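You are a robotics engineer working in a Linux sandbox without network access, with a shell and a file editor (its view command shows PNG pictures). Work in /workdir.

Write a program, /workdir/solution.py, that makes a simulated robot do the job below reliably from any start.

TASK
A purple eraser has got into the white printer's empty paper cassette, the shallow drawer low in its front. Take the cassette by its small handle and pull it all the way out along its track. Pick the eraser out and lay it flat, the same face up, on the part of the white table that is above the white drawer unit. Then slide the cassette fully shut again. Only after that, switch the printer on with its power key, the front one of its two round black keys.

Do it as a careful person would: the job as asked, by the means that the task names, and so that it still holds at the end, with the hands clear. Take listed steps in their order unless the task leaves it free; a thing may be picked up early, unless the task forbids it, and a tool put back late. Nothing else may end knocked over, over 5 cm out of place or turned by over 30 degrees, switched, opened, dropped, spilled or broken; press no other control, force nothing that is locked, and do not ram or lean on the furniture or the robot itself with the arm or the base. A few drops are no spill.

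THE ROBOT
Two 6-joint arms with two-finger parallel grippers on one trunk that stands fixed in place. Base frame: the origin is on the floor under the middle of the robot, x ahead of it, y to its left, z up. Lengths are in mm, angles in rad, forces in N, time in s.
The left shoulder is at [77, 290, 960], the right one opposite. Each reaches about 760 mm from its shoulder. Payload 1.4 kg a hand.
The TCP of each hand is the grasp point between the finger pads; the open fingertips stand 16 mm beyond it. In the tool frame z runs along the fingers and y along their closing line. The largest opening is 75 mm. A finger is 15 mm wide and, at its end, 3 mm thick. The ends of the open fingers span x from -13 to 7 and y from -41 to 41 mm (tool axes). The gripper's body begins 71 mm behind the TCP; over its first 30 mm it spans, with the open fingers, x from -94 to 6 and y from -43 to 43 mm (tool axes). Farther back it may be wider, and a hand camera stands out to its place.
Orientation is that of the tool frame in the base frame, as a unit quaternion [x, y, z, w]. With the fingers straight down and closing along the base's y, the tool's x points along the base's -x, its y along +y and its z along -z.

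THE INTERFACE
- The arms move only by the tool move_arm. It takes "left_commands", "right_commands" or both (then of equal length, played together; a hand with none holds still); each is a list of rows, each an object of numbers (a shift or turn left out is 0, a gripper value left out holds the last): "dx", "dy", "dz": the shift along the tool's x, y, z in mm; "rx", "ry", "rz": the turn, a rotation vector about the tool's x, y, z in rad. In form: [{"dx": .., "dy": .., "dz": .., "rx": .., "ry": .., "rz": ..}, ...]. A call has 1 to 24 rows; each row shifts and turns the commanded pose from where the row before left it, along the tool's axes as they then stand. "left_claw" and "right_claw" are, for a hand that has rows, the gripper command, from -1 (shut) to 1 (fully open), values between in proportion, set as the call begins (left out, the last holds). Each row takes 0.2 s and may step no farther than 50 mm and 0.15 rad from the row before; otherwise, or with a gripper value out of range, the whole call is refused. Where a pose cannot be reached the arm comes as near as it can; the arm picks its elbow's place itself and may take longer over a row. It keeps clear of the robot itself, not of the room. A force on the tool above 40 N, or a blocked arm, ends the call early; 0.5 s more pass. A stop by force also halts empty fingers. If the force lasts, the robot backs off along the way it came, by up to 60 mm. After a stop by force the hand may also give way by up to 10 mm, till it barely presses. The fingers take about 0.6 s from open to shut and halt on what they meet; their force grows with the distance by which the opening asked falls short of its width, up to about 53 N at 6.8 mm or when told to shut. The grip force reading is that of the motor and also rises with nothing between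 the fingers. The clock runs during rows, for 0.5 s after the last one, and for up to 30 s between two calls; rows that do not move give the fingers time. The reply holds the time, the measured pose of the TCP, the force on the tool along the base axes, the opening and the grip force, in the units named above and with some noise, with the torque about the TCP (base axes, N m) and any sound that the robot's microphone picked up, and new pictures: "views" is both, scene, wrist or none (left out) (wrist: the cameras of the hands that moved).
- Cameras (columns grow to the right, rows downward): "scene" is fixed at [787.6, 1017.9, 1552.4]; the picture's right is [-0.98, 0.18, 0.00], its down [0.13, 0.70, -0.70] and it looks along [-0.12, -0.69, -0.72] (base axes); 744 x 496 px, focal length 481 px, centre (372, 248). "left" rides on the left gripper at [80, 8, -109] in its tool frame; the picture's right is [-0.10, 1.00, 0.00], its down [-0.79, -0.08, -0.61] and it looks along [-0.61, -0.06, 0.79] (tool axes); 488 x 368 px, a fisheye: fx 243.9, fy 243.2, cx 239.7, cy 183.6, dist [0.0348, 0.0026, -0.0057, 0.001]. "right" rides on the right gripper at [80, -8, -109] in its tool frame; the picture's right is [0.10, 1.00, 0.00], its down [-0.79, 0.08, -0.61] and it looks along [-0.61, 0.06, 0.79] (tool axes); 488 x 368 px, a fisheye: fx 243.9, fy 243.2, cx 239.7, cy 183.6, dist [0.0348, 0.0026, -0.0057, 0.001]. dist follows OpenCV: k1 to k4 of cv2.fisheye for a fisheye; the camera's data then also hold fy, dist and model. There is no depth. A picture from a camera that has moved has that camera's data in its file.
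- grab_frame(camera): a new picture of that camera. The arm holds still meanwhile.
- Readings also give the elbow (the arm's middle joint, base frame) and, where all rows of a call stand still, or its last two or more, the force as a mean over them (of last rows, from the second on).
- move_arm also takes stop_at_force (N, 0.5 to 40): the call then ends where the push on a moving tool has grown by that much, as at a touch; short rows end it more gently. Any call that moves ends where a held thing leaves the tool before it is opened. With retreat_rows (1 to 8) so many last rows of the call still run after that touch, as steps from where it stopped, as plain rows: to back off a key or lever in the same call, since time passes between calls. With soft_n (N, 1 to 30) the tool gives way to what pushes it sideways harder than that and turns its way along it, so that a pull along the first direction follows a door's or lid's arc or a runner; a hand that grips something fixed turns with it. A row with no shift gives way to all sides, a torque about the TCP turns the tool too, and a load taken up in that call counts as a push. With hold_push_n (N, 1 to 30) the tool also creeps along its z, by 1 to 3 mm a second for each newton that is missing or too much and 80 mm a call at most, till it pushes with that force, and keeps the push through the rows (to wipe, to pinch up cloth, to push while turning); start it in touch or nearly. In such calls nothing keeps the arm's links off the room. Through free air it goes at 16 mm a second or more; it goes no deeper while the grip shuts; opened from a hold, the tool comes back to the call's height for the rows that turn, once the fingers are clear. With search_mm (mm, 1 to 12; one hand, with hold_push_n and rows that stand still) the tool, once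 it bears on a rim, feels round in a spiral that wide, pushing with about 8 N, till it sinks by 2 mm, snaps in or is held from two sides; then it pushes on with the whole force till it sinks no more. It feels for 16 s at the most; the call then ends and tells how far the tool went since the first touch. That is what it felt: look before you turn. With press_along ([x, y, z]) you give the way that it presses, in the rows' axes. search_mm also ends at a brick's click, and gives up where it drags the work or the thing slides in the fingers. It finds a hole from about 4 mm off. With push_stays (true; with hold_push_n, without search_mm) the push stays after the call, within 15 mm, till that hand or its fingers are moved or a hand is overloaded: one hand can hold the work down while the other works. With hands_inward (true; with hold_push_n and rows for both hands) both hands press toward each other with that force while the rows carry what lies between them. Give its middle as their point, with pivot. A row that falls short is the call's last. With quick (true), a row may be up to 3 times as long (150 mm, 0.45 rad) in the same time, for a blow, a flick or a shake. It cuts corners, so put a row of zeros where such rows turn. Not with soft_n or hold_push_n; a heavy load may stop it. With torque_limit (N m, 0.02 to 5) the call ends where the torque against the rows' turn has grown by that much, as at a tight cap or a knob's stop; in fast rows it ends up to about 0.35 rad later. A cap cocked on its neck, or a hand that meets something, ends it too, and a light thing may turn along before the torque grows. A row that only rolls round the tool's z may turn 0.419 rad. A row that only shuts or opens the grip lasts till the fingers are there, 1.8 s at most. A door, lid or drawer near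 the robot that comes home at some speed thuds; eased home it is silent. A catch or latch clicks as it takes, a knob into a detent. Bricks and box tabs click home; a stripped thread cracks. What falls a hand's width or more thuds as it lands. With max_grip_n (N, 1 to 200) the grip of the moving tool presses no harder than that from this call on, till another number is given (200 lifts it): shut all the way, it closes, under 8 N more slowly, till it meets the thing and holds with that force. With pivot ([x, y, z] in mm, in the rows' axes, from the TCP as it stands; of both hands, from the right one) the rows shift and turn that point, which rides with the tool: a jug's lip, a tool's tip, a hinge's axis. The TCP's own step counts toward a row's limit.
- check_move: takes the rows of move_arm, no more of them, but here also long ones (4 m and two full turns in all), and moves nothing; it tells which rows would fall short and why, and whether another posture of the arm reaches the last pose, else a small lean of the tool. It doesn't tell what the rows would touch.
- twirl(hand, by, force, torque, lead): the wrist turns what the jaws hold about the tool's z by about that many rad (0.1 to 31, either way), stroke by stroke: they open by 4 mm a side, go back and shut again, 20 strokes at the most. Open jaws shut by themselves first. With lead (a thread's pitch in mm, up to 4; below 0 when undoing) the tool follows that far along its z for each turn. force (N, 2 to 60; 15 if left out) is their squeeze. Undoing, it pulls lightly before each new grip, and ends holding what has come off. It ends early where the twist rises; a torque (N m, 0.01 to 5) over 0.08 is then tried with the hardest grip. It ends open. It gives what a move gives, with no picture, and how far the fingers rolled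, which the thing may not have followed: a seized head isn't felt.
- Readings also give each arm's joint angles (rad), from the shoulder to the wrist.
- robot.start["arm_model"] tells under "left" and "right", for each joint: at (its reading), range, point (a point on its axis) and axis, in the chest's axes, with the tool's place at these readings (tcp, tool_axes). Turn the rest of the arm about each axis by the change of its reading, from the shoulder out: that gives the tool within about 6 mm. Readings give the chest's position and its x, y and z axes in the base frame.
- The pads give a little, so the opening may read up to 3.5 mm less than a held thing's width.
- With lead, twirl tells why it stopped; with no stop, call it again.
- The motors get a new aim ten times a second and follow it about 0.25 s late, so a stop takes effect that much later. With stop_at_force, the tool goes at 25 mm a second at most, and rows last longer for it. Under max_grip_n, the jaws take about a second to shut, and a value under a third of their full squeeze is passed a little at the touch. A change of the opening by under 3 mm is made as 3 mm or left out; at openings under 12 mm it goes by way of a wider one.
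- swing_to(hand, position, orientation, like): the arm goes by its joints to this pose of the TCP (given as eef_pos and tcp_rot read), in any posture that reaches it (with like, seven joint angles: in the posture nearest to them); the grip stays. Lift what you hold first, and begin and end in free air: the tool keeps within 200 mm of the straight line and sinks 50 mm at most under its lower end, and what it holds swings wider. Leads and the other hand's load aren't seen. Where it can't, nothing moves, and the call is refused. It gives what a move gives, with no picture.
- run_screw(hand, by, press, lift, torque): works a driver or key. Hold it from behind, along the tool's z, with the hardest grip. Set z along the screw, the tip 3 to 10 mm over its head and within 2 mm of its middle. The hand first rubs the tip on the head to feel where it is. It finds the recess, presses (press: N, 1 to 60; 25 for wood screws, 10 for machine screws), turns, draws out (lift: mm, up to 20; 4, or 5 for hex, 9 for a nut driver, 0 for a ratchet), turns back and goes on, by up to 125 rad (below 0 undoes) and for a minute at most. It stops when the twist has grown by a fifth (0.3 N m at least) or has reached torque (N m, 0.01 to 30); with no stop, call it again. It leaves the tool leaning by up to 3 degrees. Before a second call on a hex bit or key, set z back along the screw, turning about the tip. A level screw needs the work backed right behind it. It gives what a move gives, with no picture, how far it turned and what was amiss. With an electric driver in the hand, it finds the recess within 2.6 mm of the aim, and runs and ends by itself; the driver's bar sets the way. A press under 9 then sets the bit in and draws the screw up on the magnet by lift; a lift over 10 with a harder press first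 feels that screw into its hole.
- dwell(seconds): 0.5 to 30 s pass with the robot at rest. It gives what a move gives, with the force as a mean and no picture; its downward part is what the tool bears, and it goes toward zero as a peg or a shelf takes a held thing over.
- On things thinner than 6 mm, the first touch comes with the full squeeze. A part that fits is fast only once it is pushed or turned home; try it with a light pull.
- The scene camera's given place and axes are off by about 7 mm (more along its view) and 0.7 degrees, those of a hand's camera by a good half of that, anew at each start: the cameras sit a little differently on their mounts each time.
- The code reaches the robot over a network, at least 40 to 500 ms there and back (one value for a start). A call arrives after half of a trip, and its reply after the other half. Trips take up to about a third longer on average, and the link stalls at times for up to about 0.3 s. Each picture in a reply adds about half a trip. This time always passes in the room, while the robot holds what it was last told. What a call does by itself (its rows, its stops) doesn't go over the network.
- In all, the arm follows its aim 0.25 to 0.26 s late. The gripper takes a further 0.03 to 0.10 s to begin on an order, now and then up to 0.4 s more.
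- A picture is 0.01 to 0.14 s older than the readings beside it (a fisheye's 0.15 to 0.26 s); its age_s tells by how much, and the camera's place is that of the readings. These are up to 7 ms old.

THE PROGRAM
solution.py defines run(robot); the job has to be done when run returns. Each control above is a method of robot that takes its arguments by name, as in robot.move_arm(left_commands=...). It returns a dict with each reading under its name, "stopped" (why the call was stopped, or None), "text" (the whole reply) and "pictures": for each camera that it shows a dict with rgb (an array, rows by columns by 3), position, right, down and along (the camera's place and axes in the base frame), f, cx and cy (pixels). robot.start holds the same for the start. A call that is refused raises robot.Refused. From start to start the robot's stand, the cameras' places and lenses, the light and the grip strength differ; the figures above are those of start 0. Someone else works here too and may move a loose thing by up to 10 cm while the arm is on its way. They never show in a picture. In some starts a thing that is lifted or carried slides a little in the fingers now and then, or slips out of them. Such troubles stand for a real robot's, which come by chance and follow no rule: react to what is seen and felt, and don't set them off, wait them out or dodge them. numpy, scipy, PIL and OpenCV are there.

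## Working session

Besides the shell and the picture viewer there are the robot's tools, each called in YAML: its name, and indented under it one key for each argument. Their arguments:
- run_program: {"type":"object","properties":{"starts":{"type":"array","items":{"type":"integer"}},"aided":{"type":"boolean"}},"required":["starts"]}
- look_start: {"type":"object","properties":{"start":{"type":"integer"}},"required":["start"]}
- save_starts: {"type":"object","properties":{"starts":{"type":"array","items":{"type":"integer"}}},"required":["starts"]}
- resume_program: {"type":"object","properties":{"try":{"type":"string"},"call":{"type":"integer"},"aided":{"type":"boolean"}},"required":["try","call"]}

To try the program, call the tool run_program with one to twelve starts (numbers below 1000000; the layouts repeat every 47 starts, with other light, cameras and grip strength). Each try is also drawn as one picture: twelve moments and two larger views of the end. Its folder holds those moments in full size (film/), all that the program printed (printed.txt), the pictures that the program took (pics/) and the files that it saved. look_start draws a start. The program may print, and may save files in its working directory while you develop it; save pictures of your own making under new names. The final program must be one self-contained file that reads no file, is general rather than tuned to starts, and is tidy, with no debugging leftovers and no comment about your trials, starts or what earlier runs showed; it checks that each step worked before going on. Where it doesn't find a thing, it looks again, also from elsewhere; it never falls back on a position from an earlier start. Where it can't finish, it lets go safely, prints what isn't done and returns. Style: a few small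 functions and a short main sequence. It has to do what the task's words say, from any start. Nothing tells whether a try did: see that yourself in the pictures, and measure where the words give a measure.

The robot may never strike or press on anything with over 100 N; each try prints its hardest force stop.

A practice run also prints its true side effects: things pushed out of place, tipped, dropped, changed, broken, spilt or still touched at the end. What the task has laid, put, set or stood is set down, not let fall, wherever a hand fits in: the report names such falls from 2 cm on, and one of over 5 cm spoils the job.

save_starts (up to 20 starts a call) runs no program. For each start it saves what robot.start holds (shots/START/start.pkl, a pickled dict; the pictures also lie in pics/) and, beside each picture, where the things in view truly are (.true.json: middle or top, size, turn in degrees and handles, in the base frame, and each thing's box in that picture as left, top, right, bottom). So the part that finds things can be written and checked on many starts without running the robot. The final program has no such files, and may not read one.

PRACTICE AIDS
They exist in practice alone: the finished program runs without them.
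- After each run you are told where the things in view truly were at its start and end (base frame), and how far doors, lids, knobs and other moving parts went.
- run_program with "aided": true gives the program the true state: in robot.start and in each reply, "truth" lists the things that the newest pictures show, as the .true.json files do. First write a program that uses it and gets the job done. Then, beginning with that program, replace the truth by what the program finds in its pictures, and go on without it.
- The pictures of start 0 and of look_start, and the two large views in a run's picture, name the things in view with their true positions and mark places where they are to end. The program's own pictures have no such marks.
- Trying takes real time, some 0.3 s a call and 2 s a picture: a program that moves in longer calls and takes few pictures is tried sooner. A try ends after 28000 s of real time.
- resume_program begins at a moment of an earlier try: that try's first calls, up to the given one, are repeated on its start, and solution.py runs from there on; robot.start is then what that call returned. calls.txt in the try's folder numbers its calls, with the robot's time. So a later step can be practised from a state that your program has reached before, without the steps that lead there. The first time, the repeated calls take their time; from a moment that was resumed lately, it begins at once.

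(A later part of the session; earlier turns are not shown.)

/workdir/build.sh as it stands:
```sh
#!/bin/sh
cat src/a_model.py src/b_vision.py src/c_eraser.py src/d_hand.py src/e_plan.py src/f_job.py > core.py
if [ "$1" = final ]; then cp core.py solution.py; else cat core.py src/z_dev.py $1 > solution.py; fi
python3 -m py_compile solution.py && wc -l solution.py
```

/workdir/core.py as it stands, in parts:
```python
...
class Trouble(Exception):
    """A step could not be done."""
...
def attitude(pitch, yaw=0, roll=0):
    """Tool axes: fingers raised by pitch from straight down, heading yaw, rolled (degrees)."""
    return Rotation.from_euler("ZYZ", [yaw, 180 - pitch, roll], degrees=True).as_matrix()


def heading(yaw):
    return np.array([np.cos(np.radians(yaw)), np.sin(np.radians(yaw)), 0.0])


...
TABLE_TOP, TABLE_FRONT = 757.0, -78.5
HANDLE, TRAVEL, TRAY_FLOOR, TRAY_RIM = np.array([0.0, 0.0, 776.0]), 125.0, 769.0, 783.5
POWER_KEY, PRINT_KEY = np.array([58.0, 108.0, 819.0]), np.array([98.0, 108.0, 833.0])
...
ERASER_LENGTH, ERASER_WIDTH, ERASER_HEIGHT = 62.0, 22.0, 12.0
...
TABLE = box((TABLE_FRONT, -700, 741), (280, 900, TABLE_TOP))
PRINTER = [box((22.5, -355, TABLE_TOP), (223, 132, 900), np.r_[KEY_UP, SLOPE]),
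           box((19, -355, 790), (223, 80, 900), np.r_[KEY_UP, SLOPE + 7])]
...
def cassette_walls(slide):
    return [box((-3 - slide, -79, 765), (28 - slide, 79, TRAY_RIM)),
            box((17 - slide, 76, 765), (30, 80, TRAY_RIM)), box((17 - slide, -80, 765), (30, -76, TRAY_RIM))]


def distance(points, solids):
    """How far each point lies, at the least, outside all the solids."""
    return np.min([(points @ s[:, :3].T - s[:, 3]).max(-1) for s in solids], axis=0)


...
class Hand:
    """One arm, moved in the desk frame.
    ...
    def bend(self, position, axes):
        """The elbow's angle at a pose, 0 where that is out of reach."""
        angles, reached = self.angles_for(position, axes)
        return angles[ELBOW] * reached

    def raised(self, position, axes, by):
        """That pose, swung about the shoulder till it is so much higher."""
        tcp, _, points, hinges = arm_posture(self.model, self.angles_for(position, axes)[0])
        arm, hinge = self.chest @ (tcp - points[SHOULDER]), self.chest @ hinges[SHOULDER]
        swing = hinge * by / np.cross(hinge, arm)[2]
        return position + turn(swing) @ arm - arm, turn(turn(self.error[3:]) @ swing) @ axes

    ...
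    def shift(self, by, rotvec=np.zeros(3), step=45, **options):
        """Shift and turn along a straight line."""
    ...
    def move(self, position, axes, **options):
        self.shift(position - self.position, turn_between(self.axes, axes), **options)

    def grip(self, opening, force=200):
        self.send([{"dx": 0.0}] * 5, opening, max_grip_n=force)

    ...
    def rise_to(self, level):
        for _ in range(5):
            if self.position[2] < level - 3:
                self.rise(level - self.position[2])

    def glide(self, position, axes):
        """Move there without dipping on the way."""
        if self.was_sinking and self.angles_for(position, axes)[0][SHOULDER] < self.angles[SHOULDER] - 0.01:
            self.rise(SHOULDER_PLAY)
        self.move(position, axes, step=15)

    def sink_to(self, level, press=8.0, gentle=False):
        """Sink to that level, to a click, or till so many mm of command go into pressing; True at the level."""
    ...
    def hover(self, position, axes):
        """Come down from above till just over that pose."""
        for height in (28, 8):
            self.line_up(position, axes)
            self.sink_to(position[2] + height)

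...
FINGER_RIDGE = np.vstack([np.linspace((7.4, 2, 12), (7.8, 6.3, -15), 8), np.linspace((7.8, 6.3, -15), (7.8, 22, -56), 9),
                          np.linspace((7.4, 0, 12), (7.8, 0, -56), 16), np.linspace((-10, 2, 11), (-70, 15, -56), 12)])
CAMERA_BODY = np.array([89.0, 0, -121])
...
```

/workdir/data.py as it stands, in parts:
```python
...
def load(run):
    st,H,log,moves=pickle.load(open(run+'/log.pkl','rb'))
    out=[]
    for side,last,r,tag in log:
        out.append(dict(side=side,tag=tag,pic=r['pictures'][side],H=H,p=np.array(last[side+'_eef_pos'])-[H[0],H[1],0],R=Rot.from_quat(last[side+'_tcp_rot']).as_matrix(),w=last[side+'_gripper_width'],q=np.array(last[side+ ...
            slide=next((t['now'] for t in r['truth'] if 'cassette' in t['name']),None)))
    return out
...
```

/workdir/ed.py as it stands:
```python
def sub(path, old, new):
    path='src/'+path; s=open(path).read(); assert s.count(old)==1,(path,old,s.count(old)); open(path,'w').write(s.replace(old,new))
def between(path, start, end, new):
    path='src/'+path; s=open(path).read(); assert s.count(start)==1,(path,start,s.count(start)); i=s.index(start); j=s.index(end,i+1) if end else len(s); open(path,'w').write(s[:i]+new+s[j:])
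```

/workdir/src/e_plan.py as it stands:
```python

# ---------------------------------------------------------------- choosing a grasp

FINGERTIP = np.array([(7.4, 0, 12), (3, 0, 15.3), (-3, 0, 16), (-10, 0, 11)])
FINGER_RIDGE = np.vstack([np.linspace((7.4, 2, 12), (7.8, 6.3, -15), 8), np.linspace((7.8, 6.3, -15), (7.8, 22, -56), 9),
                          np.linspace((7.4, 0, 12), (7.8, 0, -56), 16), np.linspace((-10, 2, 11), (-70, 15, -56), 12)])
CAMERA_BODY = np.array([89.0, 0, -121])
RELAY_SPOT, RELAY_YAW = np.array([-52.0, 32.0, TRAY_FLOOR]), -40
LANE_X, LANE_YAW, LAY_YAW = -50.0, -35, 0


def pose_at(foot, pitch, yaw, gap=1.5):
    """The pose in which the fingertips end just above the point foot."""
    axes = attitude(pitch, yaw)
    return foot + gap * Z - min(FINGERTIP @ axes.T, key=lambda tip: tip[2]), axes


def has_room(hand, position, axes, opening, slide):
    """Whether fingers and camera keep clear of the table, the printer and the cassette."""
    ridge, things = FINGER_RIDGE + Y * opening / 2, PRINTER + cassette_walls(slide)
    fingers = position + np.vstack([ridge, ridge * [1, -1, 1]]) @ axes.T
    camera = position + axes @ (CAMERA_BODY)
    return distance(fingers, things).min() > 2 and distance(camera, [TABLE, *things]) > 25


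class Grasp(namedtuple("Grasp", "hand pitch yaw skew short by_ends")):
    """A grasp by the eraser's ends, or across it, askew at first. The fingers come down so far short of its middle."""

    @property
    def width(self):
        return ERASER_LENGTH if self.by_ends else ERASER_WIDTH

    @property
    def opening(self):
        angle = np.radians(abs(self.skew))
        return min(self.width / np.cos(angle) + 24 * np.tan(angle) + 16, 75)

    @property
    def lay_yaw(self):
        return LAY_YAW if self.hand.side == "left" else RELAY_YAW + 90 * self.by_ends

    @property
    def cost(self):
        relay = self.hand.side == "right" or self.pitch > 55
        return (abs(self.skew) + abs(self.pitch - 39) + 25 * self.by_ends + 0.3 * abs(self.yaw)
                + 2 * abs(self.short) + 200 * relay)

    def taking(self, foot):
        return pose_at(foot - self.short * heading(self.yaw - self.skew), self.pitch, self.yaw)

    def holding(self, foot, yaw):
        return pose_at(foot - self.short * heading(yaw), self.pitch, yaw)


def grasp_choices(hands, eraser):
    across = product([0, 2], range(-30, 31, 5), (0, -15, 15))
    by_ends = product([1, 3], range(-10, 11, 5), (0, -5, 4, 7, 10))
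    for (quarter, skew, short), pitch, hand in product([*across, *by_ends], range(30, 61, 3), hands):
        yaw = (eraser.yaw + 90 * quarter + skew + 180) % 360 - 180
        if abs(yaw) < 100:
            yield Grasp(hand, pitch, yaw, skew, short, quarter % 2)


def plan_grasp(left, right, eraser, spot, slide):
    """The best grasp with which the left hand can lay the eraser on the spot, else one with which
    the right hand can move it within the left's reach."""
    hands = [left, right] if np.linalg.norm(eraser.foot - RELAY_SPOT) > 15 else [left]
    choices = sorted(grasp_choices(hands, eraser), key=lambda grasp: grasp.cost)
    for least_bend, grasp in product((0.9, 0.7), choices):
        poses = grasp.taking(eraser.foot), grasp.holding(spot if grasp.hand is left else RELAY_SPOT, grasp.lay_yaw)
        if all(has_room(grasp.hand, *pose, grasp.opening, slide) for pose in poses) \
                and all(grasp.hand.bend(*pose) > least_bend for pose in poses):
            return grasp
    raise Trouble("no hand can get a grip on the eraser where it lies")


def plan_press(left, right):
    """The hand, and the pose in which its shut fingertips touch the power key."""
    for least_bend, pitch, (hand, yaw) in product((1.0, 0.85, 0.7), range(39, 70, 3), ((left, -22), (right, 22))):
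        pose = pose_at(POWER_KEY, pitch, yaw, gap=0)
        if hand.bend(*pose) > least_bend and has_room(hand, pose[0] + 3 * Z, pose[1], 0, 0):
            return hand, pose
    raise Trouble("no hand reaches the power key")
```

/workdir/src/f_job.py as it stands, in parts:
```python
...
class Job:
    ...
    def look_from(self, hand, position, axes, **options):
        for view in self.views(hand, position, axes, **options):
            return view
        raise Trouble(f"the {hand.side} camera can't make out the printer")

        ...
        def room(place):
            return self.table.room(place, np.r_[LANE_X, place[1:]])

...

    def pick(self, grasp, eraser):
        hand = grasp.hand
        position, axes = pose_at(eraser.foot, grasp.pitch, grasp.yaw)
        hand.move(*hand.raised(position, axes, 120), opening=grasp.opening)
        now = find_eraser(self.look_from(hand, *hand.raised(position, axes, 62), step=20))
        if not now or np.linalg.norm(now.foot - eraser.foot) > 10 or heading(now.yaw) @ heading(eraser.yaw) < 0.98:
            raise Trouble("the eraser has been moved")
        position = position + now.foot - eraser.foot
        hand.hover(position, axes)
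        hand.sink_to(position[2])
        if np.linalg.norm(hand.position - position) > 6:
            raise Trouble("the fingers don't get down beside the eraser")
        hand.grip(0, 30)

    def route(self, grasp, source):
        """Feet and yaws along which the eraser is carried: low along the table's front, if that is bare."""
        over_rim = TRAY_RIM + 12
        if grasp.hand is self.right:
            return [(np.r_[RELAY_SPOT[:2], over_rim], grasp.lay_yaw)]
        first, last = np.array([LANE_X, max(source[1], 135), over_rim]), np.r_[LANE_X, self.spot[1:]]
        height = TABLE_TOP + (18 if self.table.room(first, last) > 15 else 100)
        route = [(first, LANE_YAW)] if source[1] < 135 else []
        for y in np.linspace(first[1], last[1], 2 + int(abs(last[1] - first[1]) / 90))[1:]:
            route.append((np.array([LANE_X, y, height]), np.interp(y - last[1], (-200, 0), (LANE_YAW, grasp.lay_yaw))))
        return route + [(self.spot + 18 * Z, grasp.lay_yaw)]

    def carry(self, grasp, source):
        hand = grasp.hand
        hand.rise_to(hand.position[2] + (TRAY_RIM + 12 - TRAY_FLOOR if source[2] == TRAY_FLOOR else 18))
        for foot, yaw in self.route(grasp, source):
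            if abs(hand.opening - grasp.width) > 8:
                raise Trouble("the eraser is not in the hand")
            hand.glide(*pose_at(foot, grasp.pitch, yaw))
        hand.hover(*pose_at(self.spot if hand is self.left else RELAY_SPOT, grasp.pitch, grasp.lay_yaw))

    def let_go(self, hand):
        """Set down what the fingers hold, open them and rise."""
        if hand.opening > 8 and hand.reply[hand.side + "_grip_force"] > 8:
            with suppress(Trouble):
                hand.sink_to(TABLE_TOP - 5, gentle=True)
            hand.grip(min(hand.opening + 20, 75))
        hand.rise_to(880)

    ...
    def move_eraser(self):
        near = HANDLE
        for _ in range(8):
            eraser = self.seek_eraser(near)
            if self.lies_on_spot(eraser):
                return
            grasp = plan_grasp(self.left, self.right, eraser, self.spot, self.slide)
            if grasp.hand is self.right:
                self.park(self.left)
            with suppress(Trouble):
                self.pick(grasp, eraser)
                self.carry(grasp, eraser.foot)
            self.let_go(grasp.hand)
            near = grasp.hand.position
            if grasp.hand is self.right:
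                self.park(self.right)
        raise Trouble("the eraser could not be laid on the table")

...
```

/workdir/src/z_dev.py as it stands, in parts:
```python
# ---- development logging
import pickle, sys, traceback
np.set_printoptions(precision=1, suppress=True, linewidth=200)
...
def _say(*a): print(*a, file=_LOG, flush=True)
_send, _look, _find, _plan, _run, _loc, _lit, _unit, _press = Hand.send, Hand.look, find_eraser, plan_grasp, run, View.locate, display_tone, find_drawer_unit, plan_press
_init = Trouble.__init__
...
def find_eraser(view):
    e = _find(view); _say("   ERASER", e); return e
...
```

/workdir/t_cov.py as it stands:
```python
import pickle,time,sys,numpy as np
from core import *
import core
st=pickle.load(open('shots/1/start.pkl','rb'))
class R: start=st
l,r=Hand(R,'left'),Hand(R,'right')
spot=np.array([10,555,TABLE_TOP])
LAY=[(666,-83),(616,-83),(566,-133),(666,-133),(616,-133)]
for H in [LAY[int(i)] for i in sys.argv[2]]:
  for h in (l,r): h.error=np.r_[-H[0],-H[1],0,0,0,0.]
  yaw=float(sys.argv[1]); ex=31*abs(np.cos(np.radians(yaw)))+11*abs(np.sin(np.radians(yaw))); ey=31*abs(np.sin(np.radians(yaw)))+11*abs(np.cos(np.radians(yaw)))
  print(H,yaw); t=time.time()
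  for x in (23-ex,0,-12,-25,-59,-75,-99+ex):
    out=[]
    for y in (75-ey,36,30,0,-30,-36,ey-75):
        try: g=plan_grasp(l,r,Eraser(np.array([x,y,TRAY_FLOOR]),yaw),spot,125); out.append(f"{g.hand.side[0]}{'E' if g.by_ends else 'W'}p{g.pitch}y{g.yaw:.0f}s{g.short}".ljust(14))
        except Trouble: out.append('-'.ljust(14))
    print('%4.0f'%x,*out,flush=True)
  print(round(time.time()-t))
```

```bash
cd /workdir; python3 - <<'E'
from ed import *
sub('e_plan.py','''RELAY_SPOT, RELAY_YAW = np.array([-52.0, 32.0, TRAY_FLOOR]), -40
''','''TRAY_MIDDLE, RELAY_SPOT, RELAY_YAW = np.array([-45.0, 0, TRAY_FLOOR]), np.array([-52.0, 32.0, TRAY_FLOOR]), -40
''')
between('e_plan.py','class Grasp','def plan_press','''class Grasp(namedtuple("Grasp", "hand pitch yaw skew short by_ends")):
    """A grasp by the eraser's ends or across it, askew at first, and so far short of its middle."""

    @property
    def width(self):
        return ERASER_LENGTH if self.by_ends else ERASER_WIDTH

    @property
    def opening(self):
        angle = np.radians(abs(self.skew))
        return min(self.width / np.cos(angle) + 24 * np.tan(angle) + 16, 75)

    @property
    def cost(self):
        return (abs(self.skew) * (1 + 2 * self.by_ends) + abs(self.pitch - 39) + 25 * self.by_ends
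                + 0.3 * abs(self.yaw) + 2 * abs(self.short))

    def taking(self, foot):
        return pose_at(foot - self.short * heading(self.yaw - self.skew), self.pitch, self.yaw)

    def holding(self, foot, yaw):
        return pose_at(foot - self.short * heading(yaw), self.pitch, yaw)

    def fits(self, pose, slide, least_bend):
        return has_room(self.hand, *pose, self.opening, slide) and self.hand.bend(*pose) > least_bend


def grasps(hand, eraser):
    across = product([0, 2], range(-30, 31, 5), (0, -15, 15))
    by_ends = product([1, 3], range(-10, 11, 5), (0, -5, 4, 7, 10))
    choices = [Grasp(hand, pitch, (eraser.yaw + 90 * quarter + skew + 180) % 360 - 180, skew, short, quarter % 2)
               for (quarter, skew, short), pitch in product([*across, *by_ends], range(27, 61, 3))]
    return sorted((grasp for grasp in choices if abs(grasp.yaw) < 100), key=lambda grasp: grasp.cost)


def moves(left, right, eraser, spot):
    """(grasp, target, yaw there): straight to the spot, else to where the eraser is easier to take."""
    by_left, by_right = grasps(left, eraser), grasps(right, eraser)
    yield from ((grasp, spot, LAY_YAW) for grasp in by_left if grasp.pitch < 55)
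    if np.linalg.norm(eraser.foot - RELAY_SPOT) > 15:
        yield from ((grasp, RELAY_SPOT, RELAY_YAW + 90 * grasp.by_ends) for grasp in by_right)
    yield from ((grasp, spot, LAY_YAW) for grasp in by_left if grasp.pitch > 55)
    if np.linalg.norm(eraser.foot - TRAY_MIDDLE) > 15 and np.linalg.norm(eraser.foot - RELAY_SPOT) > 15:
        yield from ((grasp, TRAY_MIDDLE, grasp.yaw) for grasp in sorted(by_left + by_right, key=lambda g: g.cost))


def plan_move(left, right, eraser, spot, slide):
    for least_bend, (grasp, target, yaw) in product((0.9, 0.7), moves(left, right, eraser, spot)):
        if all(grasp.fits(pose, slide, least_bend) for pose in (grasp.taking(eraser.foot), grasp.holding(target, yaw))):
            return grasp, target, yaw
    raise Trouble("no hand can get a grip on the eraser where it lies")


''')
E
./build.sh; sed -i 's/try: g=plan_grasp(\(.*\),spot,125); out.append(f"{g.hand.side\[0\]}/try: g,t_,_=plan_move(\1,spot,125); out.append(f"{"S" if t_ is spot else "R" if t_ is RELAY_SPOT else "M"}{g.hand.side[0]}/; s/{"S" if t_ is spot else "R" if t_ is RELAY_SPOT else "M"}/{tn(t_)}/; s/^LAY=/def tn(t): return "S" if t is spot else "R" if t is RELAY_SPOT else "M"\nLAY=/' t_cov.py
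export OMP_NUM_THREADS=1; (python3 t_cov.py 90 0 > /tmp/a.txt &  python3 t_cov.py 90 2 > /tmp/b.txt; wait); cat /tmp/a.txt /tmp/b.txt
```

```text
1009 solution.py
(666, -83) 90.0
  12 -              -              MrEp54y0s10    MrEp54y0s10    MrEp54y0s10    -              -             
   0 -              -              MrEp51y0s0     MrEp48y0s0     RrEp42y5s0     -              -             
 -12 -              -              MrEp48y0s0     RrEp42y5s0     RrEp42y0s0     MrWp54y70s0    MrWp54y70s0   
 -25 MrWp54y65s15   MrWp48y60s15   RrEp42y5s0     RrEp42y0s0     RrEp39y0s0     MrWp45y60s0    MrWp48y65s0   
 -59 SlWp54y-70s0   SlWp54y-75s0   SlEp54y0s0     SlEp54y-10s4   RrEp39y0s0     MrWp48y70s0    MrWp48y70s0   
 -75 -              -              SlEp51y0s0     RrEp39y0s0     RrEp39y0s0     -              -             
 -88 -              -              -              -              -              -              -             
85
(566, -133) 90.0
  12 -              -              SlEp57y0s10    MrEp36y0s7     MrEp36y0s7     -              -             
   0 -              -              SlEp54y0s4     RrEp39y0s0     RrEp39y0s0     -              -             
 -12 SlWp51y-80s0   SlWp54y-80s0   SlEp54y0s0     SlWp54y-70s0   RrEp39y0s0     RrWp36y80s0    RrWp36y80s0   
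 -25 SlWp51y-85s0   SlWp54y-85s0   SlEp51y0s0     SlWp54y-75s0   SlWp54y-65s0   SlWp54y-70s15  SlWp54y-65s15 
 -59 SlWp45y-90s0   SlWp45y-90s0   SlEp42y0s0     SlEp51y0s0     SlWp51y-80s0   SlWp54y-80s0   SlWp54y-80s0  
 -75 -              -              SlEp39y0s0     SlEp48y0s0     SlEp54y-5s-5   -              -             
 -88 -              -              -              -              -              -              -             
33
```

```bash
cd /workdir; cat > /tmp/t.py <<'E'
import pickle,time,sys,numpy as np
sys.path.insert(0,'.')
from core import *
np.set_printoptions(precision=1,suppress=True)
st=pickle.load(open('shots/1/start.pkl','rb'))
class R: start=st
l,r=Hand(R,'left'),Hand(R,'right')
for h in (l,r): h.error=np.r_[-566,133,0,0,0,0.]
for p in (27,33,39,45):
  g=Grasp(r,p,0,0,-5,1); pos,ax=g.taking(np.array([-88,0,TRAY_FLOOR]))
  ridge=FINGER_RIDGE+Y*37.5; f=pos+ridge@ax.T; d=distance(f,PRINTER+cassette_walls(125))
  print(p,pos,d.min(),f[d.argmin()],distance(pos+ax@CAMERA_BODY,[TABLE,*PRINTER,*cassette_walls(125)]),r.bend(pos,ax), g.fits(g.holding(TRAY_MIDDLE,0),125,.9))
E
python3 /tmp/t.py
```

```text
27 [-87.3   0.  785.5] 1.5859518756476518 [-95.6  42.  785.1] 93.50546619469986 1.7779058705351898 True
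33 [-88.8   0.  785. ] 0.18620096045117407 [-97.1  42.  783.7] 101.3599693158547 1.9104065880332364 True
39 [-84.8   0.  784.5] 1.8080091449415931 [-95.4  42.6 785.3] 102.11472246451717 2.0077465944066497 True
45 [-86.3   0.  784.2] 0.4350288425443978 [-96.8  42.6 783.9] 106.74511524263312 2.1192688686039243 True
```

```bash
cd /workdir; python3 - <<'E'
from ed import *
open('src/e_plan.py','w').write('''

# ---------------------------------------------------------------- choosing a grasp

FINGERTIP = np.array([(7.4, 0, 12), (3, 0, 15.3), (-3, 0, 16), (-10, 0, 11)])
FINGER_RIDGE = np.vstack([np.linspace((7.4, 2, 12), (7.8, 6.3, -15), 8), np.linspace((7.8, 6.3, -15), (7.8, 22, -56), 9),
                          np.linspace((7.4, 0, 12), (7.8, 0, -56), 16), np.linspace((-10, 2, 11), (-70, 15, -56), 12)])
CAMERA_BODY = np.array([89.0, 0, -121])
TRAY_MIDDLE, RELAY_SPOT = np.array([-45.0, 0, TRAY_FLOOR]), np.array([-52.0, 32, TRAY_FLOOR])
RELAY_YAW, LANE_X, LANE_YAW, LAY_YAW = -40, -50.0, -35, 0


def pose_at(foot, pitch, yaw, gap=1.5):
    """The pose in which the fingertips end just above the point foot."""
    axes = attitude(pitch, yaw)
    return foot + gap * Z - min(FINGERTIP @ axes.T, key=lambda tip: tip[2]), axes


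def has_room(position, axes, opening, slide):
    """Whether fingers and camera keep clear of the table, the printer and the cassette."""
    ridge, things = FINGER_RIDGE + Y * opening / 2, PRINTER + cassette_walls(slide)
    fingers = position + np.vstack([ridge, ridge * [1, -1, 1]]) @ axes.T
    return distance(fingers, things).min() > 2 and distance(position + axes @ CAMERA_BODY, [TABLE, *things]) > 25


def can_sink_to(hand, pose, opening, slide, least_bend):
    return (has_room(*pose, opening, slide) and hand.bend(*pose) > least_bend
            and all(has_room(*hand.raised(*pose, by), opening, slide) for by in (10, 22, 36)))


def run_up(eraser):
    """How far the fingers have to go in level to get at an eraser that lies close to the printer."""
    along = np.abs(heading(eraser.yaw))
    far_edge = eraser.foot[0] + (ERASER_LENGTH * along[0] + ERASER_WIDTH * along[1]) / 2
    return max(far_edge + 2, 0) * (eraser.foot[1] < 170)


class Grasp(namedtuple("Grasp", "hand pitch yaw skew short play by_ends")):
    """A grasp by the eraser's ends or across it: askew at first, so far short of its middle, with so much play."""

    @property
    def width(self):
        return ERASER_LENGTH if self.by_ends else ERASER_WIDTH

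    @property
    def opening(self):
        angle = np.radians(abs(self.skew))
        return min(self.width / np.cos(angle) + 24 * np.tan(angle) + self.play, 75)

    @property
    def cost(self):
        return (abs(self.skew) * (1 + 2 * self.by_ends) + abs(self.pitch - 39) + 25 * self.by_ends
                + 0.3 * abs(self.yaw) + 2 * abs(self.short) - 8 * self.play)

    def taking(self, foot, back=0):
        return pose_at(foot - (self.short + back) * heading(self.yaw - self.skew), self.pitch, self.yaw)

    def holding(self, foot, yaw):
        return pose_at(foot - self.short * heading(yaw), self.pitch, yaw)


def grasps(hand, eraser):
    across = product([0, 2], range(-30, 31, 5), (0, -15, 15))
    by_ends = product([1, 3], (-10, -5, 0, 5, 10), (0, -4, -8, 4, 7, 10))
    choices = [Grasp(hand, pitch, (eraser.yaw + 90 * quarter + skew + 180) % 360 - 180, skew, short, play, quarter % 2)
               for (quarter, skew, short), pitch, play in product([*across, *by_ends], range(27, 61, 3), (16, 7))]
    return sorted((grasp for grasp in choices if abs(grasp.yaw) < 100), key=lambda grasp: grasp.cost)


def moves(left, right, eraser, spot):
    """(grasp, target, yaw there): straight to the spot, else to where the eraser is easier to take."""
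    by_left, by_right = grasps(left, eraser), grasps(right, eraser)
    relayed, centred = (np.linalg.norm(eraser.foot - place) < 15 for place in (RELAY_SPOT, TRAY_MIDDLE))
    yield from ((grasp, spot, LAY_YAW) for grasp in by_left if grasp.pitch < 55 and grasp.play > 10)
    if not relayed:
        yield from ((grasp, RELAY_SPOT, RELAY_YAW + 90 * grasp.by_ends) for grasp in by_right if grasp.play > 10)
    yield from ((grasp, spot, LAY_YAW) for grasp in by_left if grasp.play > 10)
    if not relayed and not centred:
        yield from ((grasp, TRAY_MIDDLE, grasp.yaw) for grasp in sorted(by_left + by_right, key=lambda g: g.cost))


def plan_move(left, right, eraser, spot, slide):
    for least_bend, (grasp, target, yaw) in product((0.9, 0.7), moves(left, right, eraser, spot)):
        pose = grasp.taking(eraser.foot)
        if has_room(*pose, grasp.opening, slide) and grasp.hand.bend(*pose) > least_bend and all(
                can_sink_to(grasp.hand, pose, grasp.opening, slide, least_bend)
                for pose in (grasp.holding(target, yaw), grasp.taking(eraser.foot, run_up(eraser)))):
            return grasp, target, yaw
    raise Trouble("no hand can get a grip on the eraser where it lies")


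def plan_press(left, right):
    """The hand, and the pose in which its shut fingertips touch the power key."""
    for least_bend, pitch, (hand, yaw) in product((1.0, 0.85, 0.7), range(39, 70, 3), ((left, -22), (right, 22))):
        position, axes = pose_at(POWER_KEY, pitch, yaw, gap=0)
        if hand.bend(position, axes) > least_bend and has_room(position + 3 * Z, axes, 0, 0):
            return hand, (position, axes)
    raise Trouble("no hand reaches the power key")
''')
between('f_job.py','    def pick(self','    def let_go','''    def pick(self, grasp, eraser):
        hand, back = grasp.hand, run_up(eraser)
        hand.move(*hand.raised(*grasp.taking(eraser.foot, back), 120), opening=grasp.opening)
        now = find_eraser(self.look_from(hand, *hand.raised(*grasp.taking(eraser.foot, back), 62), step=20))
        if not now or np.linalg.norm(now.foot - eraser.foot) > 8 or abs(heading(now.yaw) @ heading(eraser.yaw)) < 0.98:
            raise Trouble("the eraser has been moved")
        (start, axes), (position, _) = grasp.taking(now.foot, back), grasp.taking(now.foot)
        hand.hover(start, axes)
        try:
            for place in np.linspace(start, position, 4) if back > 2 else []:
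                hand.move(place + 3 * Z, axes, step=4)
            hand.sink_to(position[2])
            if np.linalg.norm(hand.position - position) > 6:
                raise Trouble("the fingers don't get down beside the eraser")
            hand.grip(0, 30)
        finally:
            hand.shift(start - position + 0.25 * back * Z, step=5)

    def route(self, source, target, yaw):
        """Feet and yaws along which the eraser is carried: low along the table's front, if that is bare."""
        over_rim = TRAY_RIM + 12
        if target[2] == TRAY_FLOOR:
            return [(np.r_[target[:2], over_rim], yaw)]
        first, last = np.array([LANE_X, max(source[1], 135), over_rim]), np.r_[LANE_X, target[1:]]
        height = TABLE_TOP + (18 if self.table.room(first, last) > 15 else 100)
        route = [(first, LANE_YAW)] if source[1] < 135 else []
        for y in np.linspace(first[1], last[1], 2 + int(abs(last[1] - first[1]) / 90))[1:]:
            route.append((np.array([LANE_X, y, height]), np.interp(y - last[1], (-200, 0), (LANE_YAW, yaw))))
        return route + [(target + 18 * Z, yaw)]

    def carry(self, grasp, source, target, yaw):
        hand = grasp.hand
        hand.rise_to(grasp.taking(np.r_[source[:2], TRAY_RIM + 12 if source[1] < 170 else TABLE_TOP + 18])[0][2])
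        for waypoint in self.route(source, target, yaw):
            if abs(hand.opening - grasp.width) > 8:
                raise Trouble("the eraser is not in the hand")
            hand.glide(*grasp.holding(*waypoint))
        hand.hover(*grasp.holding(target, yaw))

''')
sub('f_job.py','grasp = plan_grasp(self.left','grasp, target, yaw = plan_move(self.left')
sub('f_job.py','self.carry(grasp, eraser.foot)','self.carry(grasp, eraser.foot, target, yaw)')
sub('f_job.py','hand.grip(min(hand.opening + 20, 75))','hand.grip(min(hand.opening + 16, 75))')
sub('z_dev.py','find_eraser, plan_grasp, run','find_eraser, plan_move, run')
between('z_dev.py','def plan_grasp','def plan_press','''def plan_move(*a):
    t = time.process_time(); g = _plan(*a); _say("   PLAN", a[2].foot[:2].round(), round(a[2].yaw), g[0].hand.side, np.array(g[0][1:]).round(), "to", g[1][:2].round(), "%.0fs" % (time.process_time() - t)); return g
''')
sub('z_dev.py','import pickle, sys, traceback','import pickle, sys, time, traceback')
E
./build.sh; sed -i 's/s{g.short}"/s{g.short}{"n" if g.play<10 else ""}"/; s/{"n" if g.play<10 else ""}/{chr(110) if g.play<10 else str()}/; s/ljust(14)/ljust(15)/g' t_cov.py
export OMP_NUM_THREADS=1; (python3 t_cov.py 90 0 > /tmp/a.txt &  python3 t_cov.py 90 2 > /tmp/b.txt; wait); cat /tmp/a.txt /tmp/b.txt
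```

```text
1025 solution.py
(666, -83) 90.0
  12 -               -               MrEp54y0s10     MrEp54y0s10     MrEp54y0s10     -               -              
   0 -               -               MrEp51y0s0      MrEp48y0s0      RrEp42y5s0      -               -              
 -12 -               -               MrEp48y0s0      RrEp42y5s0      RrEp42y0s0      -               -              
 -25 MrWp54y65s15    MrWp48y60s15    RrEp42y5s0      RrEp42y0s0      RrEp39y0s0      MrWp45y60s0     MrWp48y65s0    
 -59 SlWp54y-70s0    SlWp54y-75s0    SlEp54y0s0      SlEp54y-10s4    RrEp39y0s0      MrWp48y70s0     MrWp48y70s0    
 -75 -               -               SlEp51y0s0      SlEp54y-5s-4    RrEp39y0s0      -               -              
 -88 -               -               SlEp48y0s-8     RrEp42y0s-8     RrEp42y0s-8     -               -              
133
(566, -133) 90.0
  12 -               -               SlEp57y0s10     MrEp36y0s7      MrEp36y0s7      -               -              
   0 -               -               SlEp54y0s4      RrEp39y0s0      RrEp39y0s0      -               -              
 -12 MrWp39y90s0n    MrWp39y90s0n    SlEp54y0s0      SlEp54y-10s0    RrEp39y0s0      MrWp39y90s0n    MrWp39y90s0n   
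 -25 SlWp51y-85s0    SlWp54y-85s0    SlEp51y0s0      SlWp54y-75s0    SlWp54y-65s0    SlWp54y-70s15   SlWp54y-65s15  
 -59 SlWp45y-90s0    SlWp45y-90s0    SlEp42y0s0      SlEp51y0s0      SlWp51y-80s0    SlWp54y-80s0    SlWp54y-80s0   
 -75 MrWp39y90s0n    MrWp39y90s0n    SlEp39y0s0      SlEp48y0s0      SlEp54y-5s-4    MrWp39y90s0n    MrWp39y90s0n   
 -88 -               -               SlEp39y0s-8     SlEp48y0s-8     RrEp39y0s-8     -               -              
43
```

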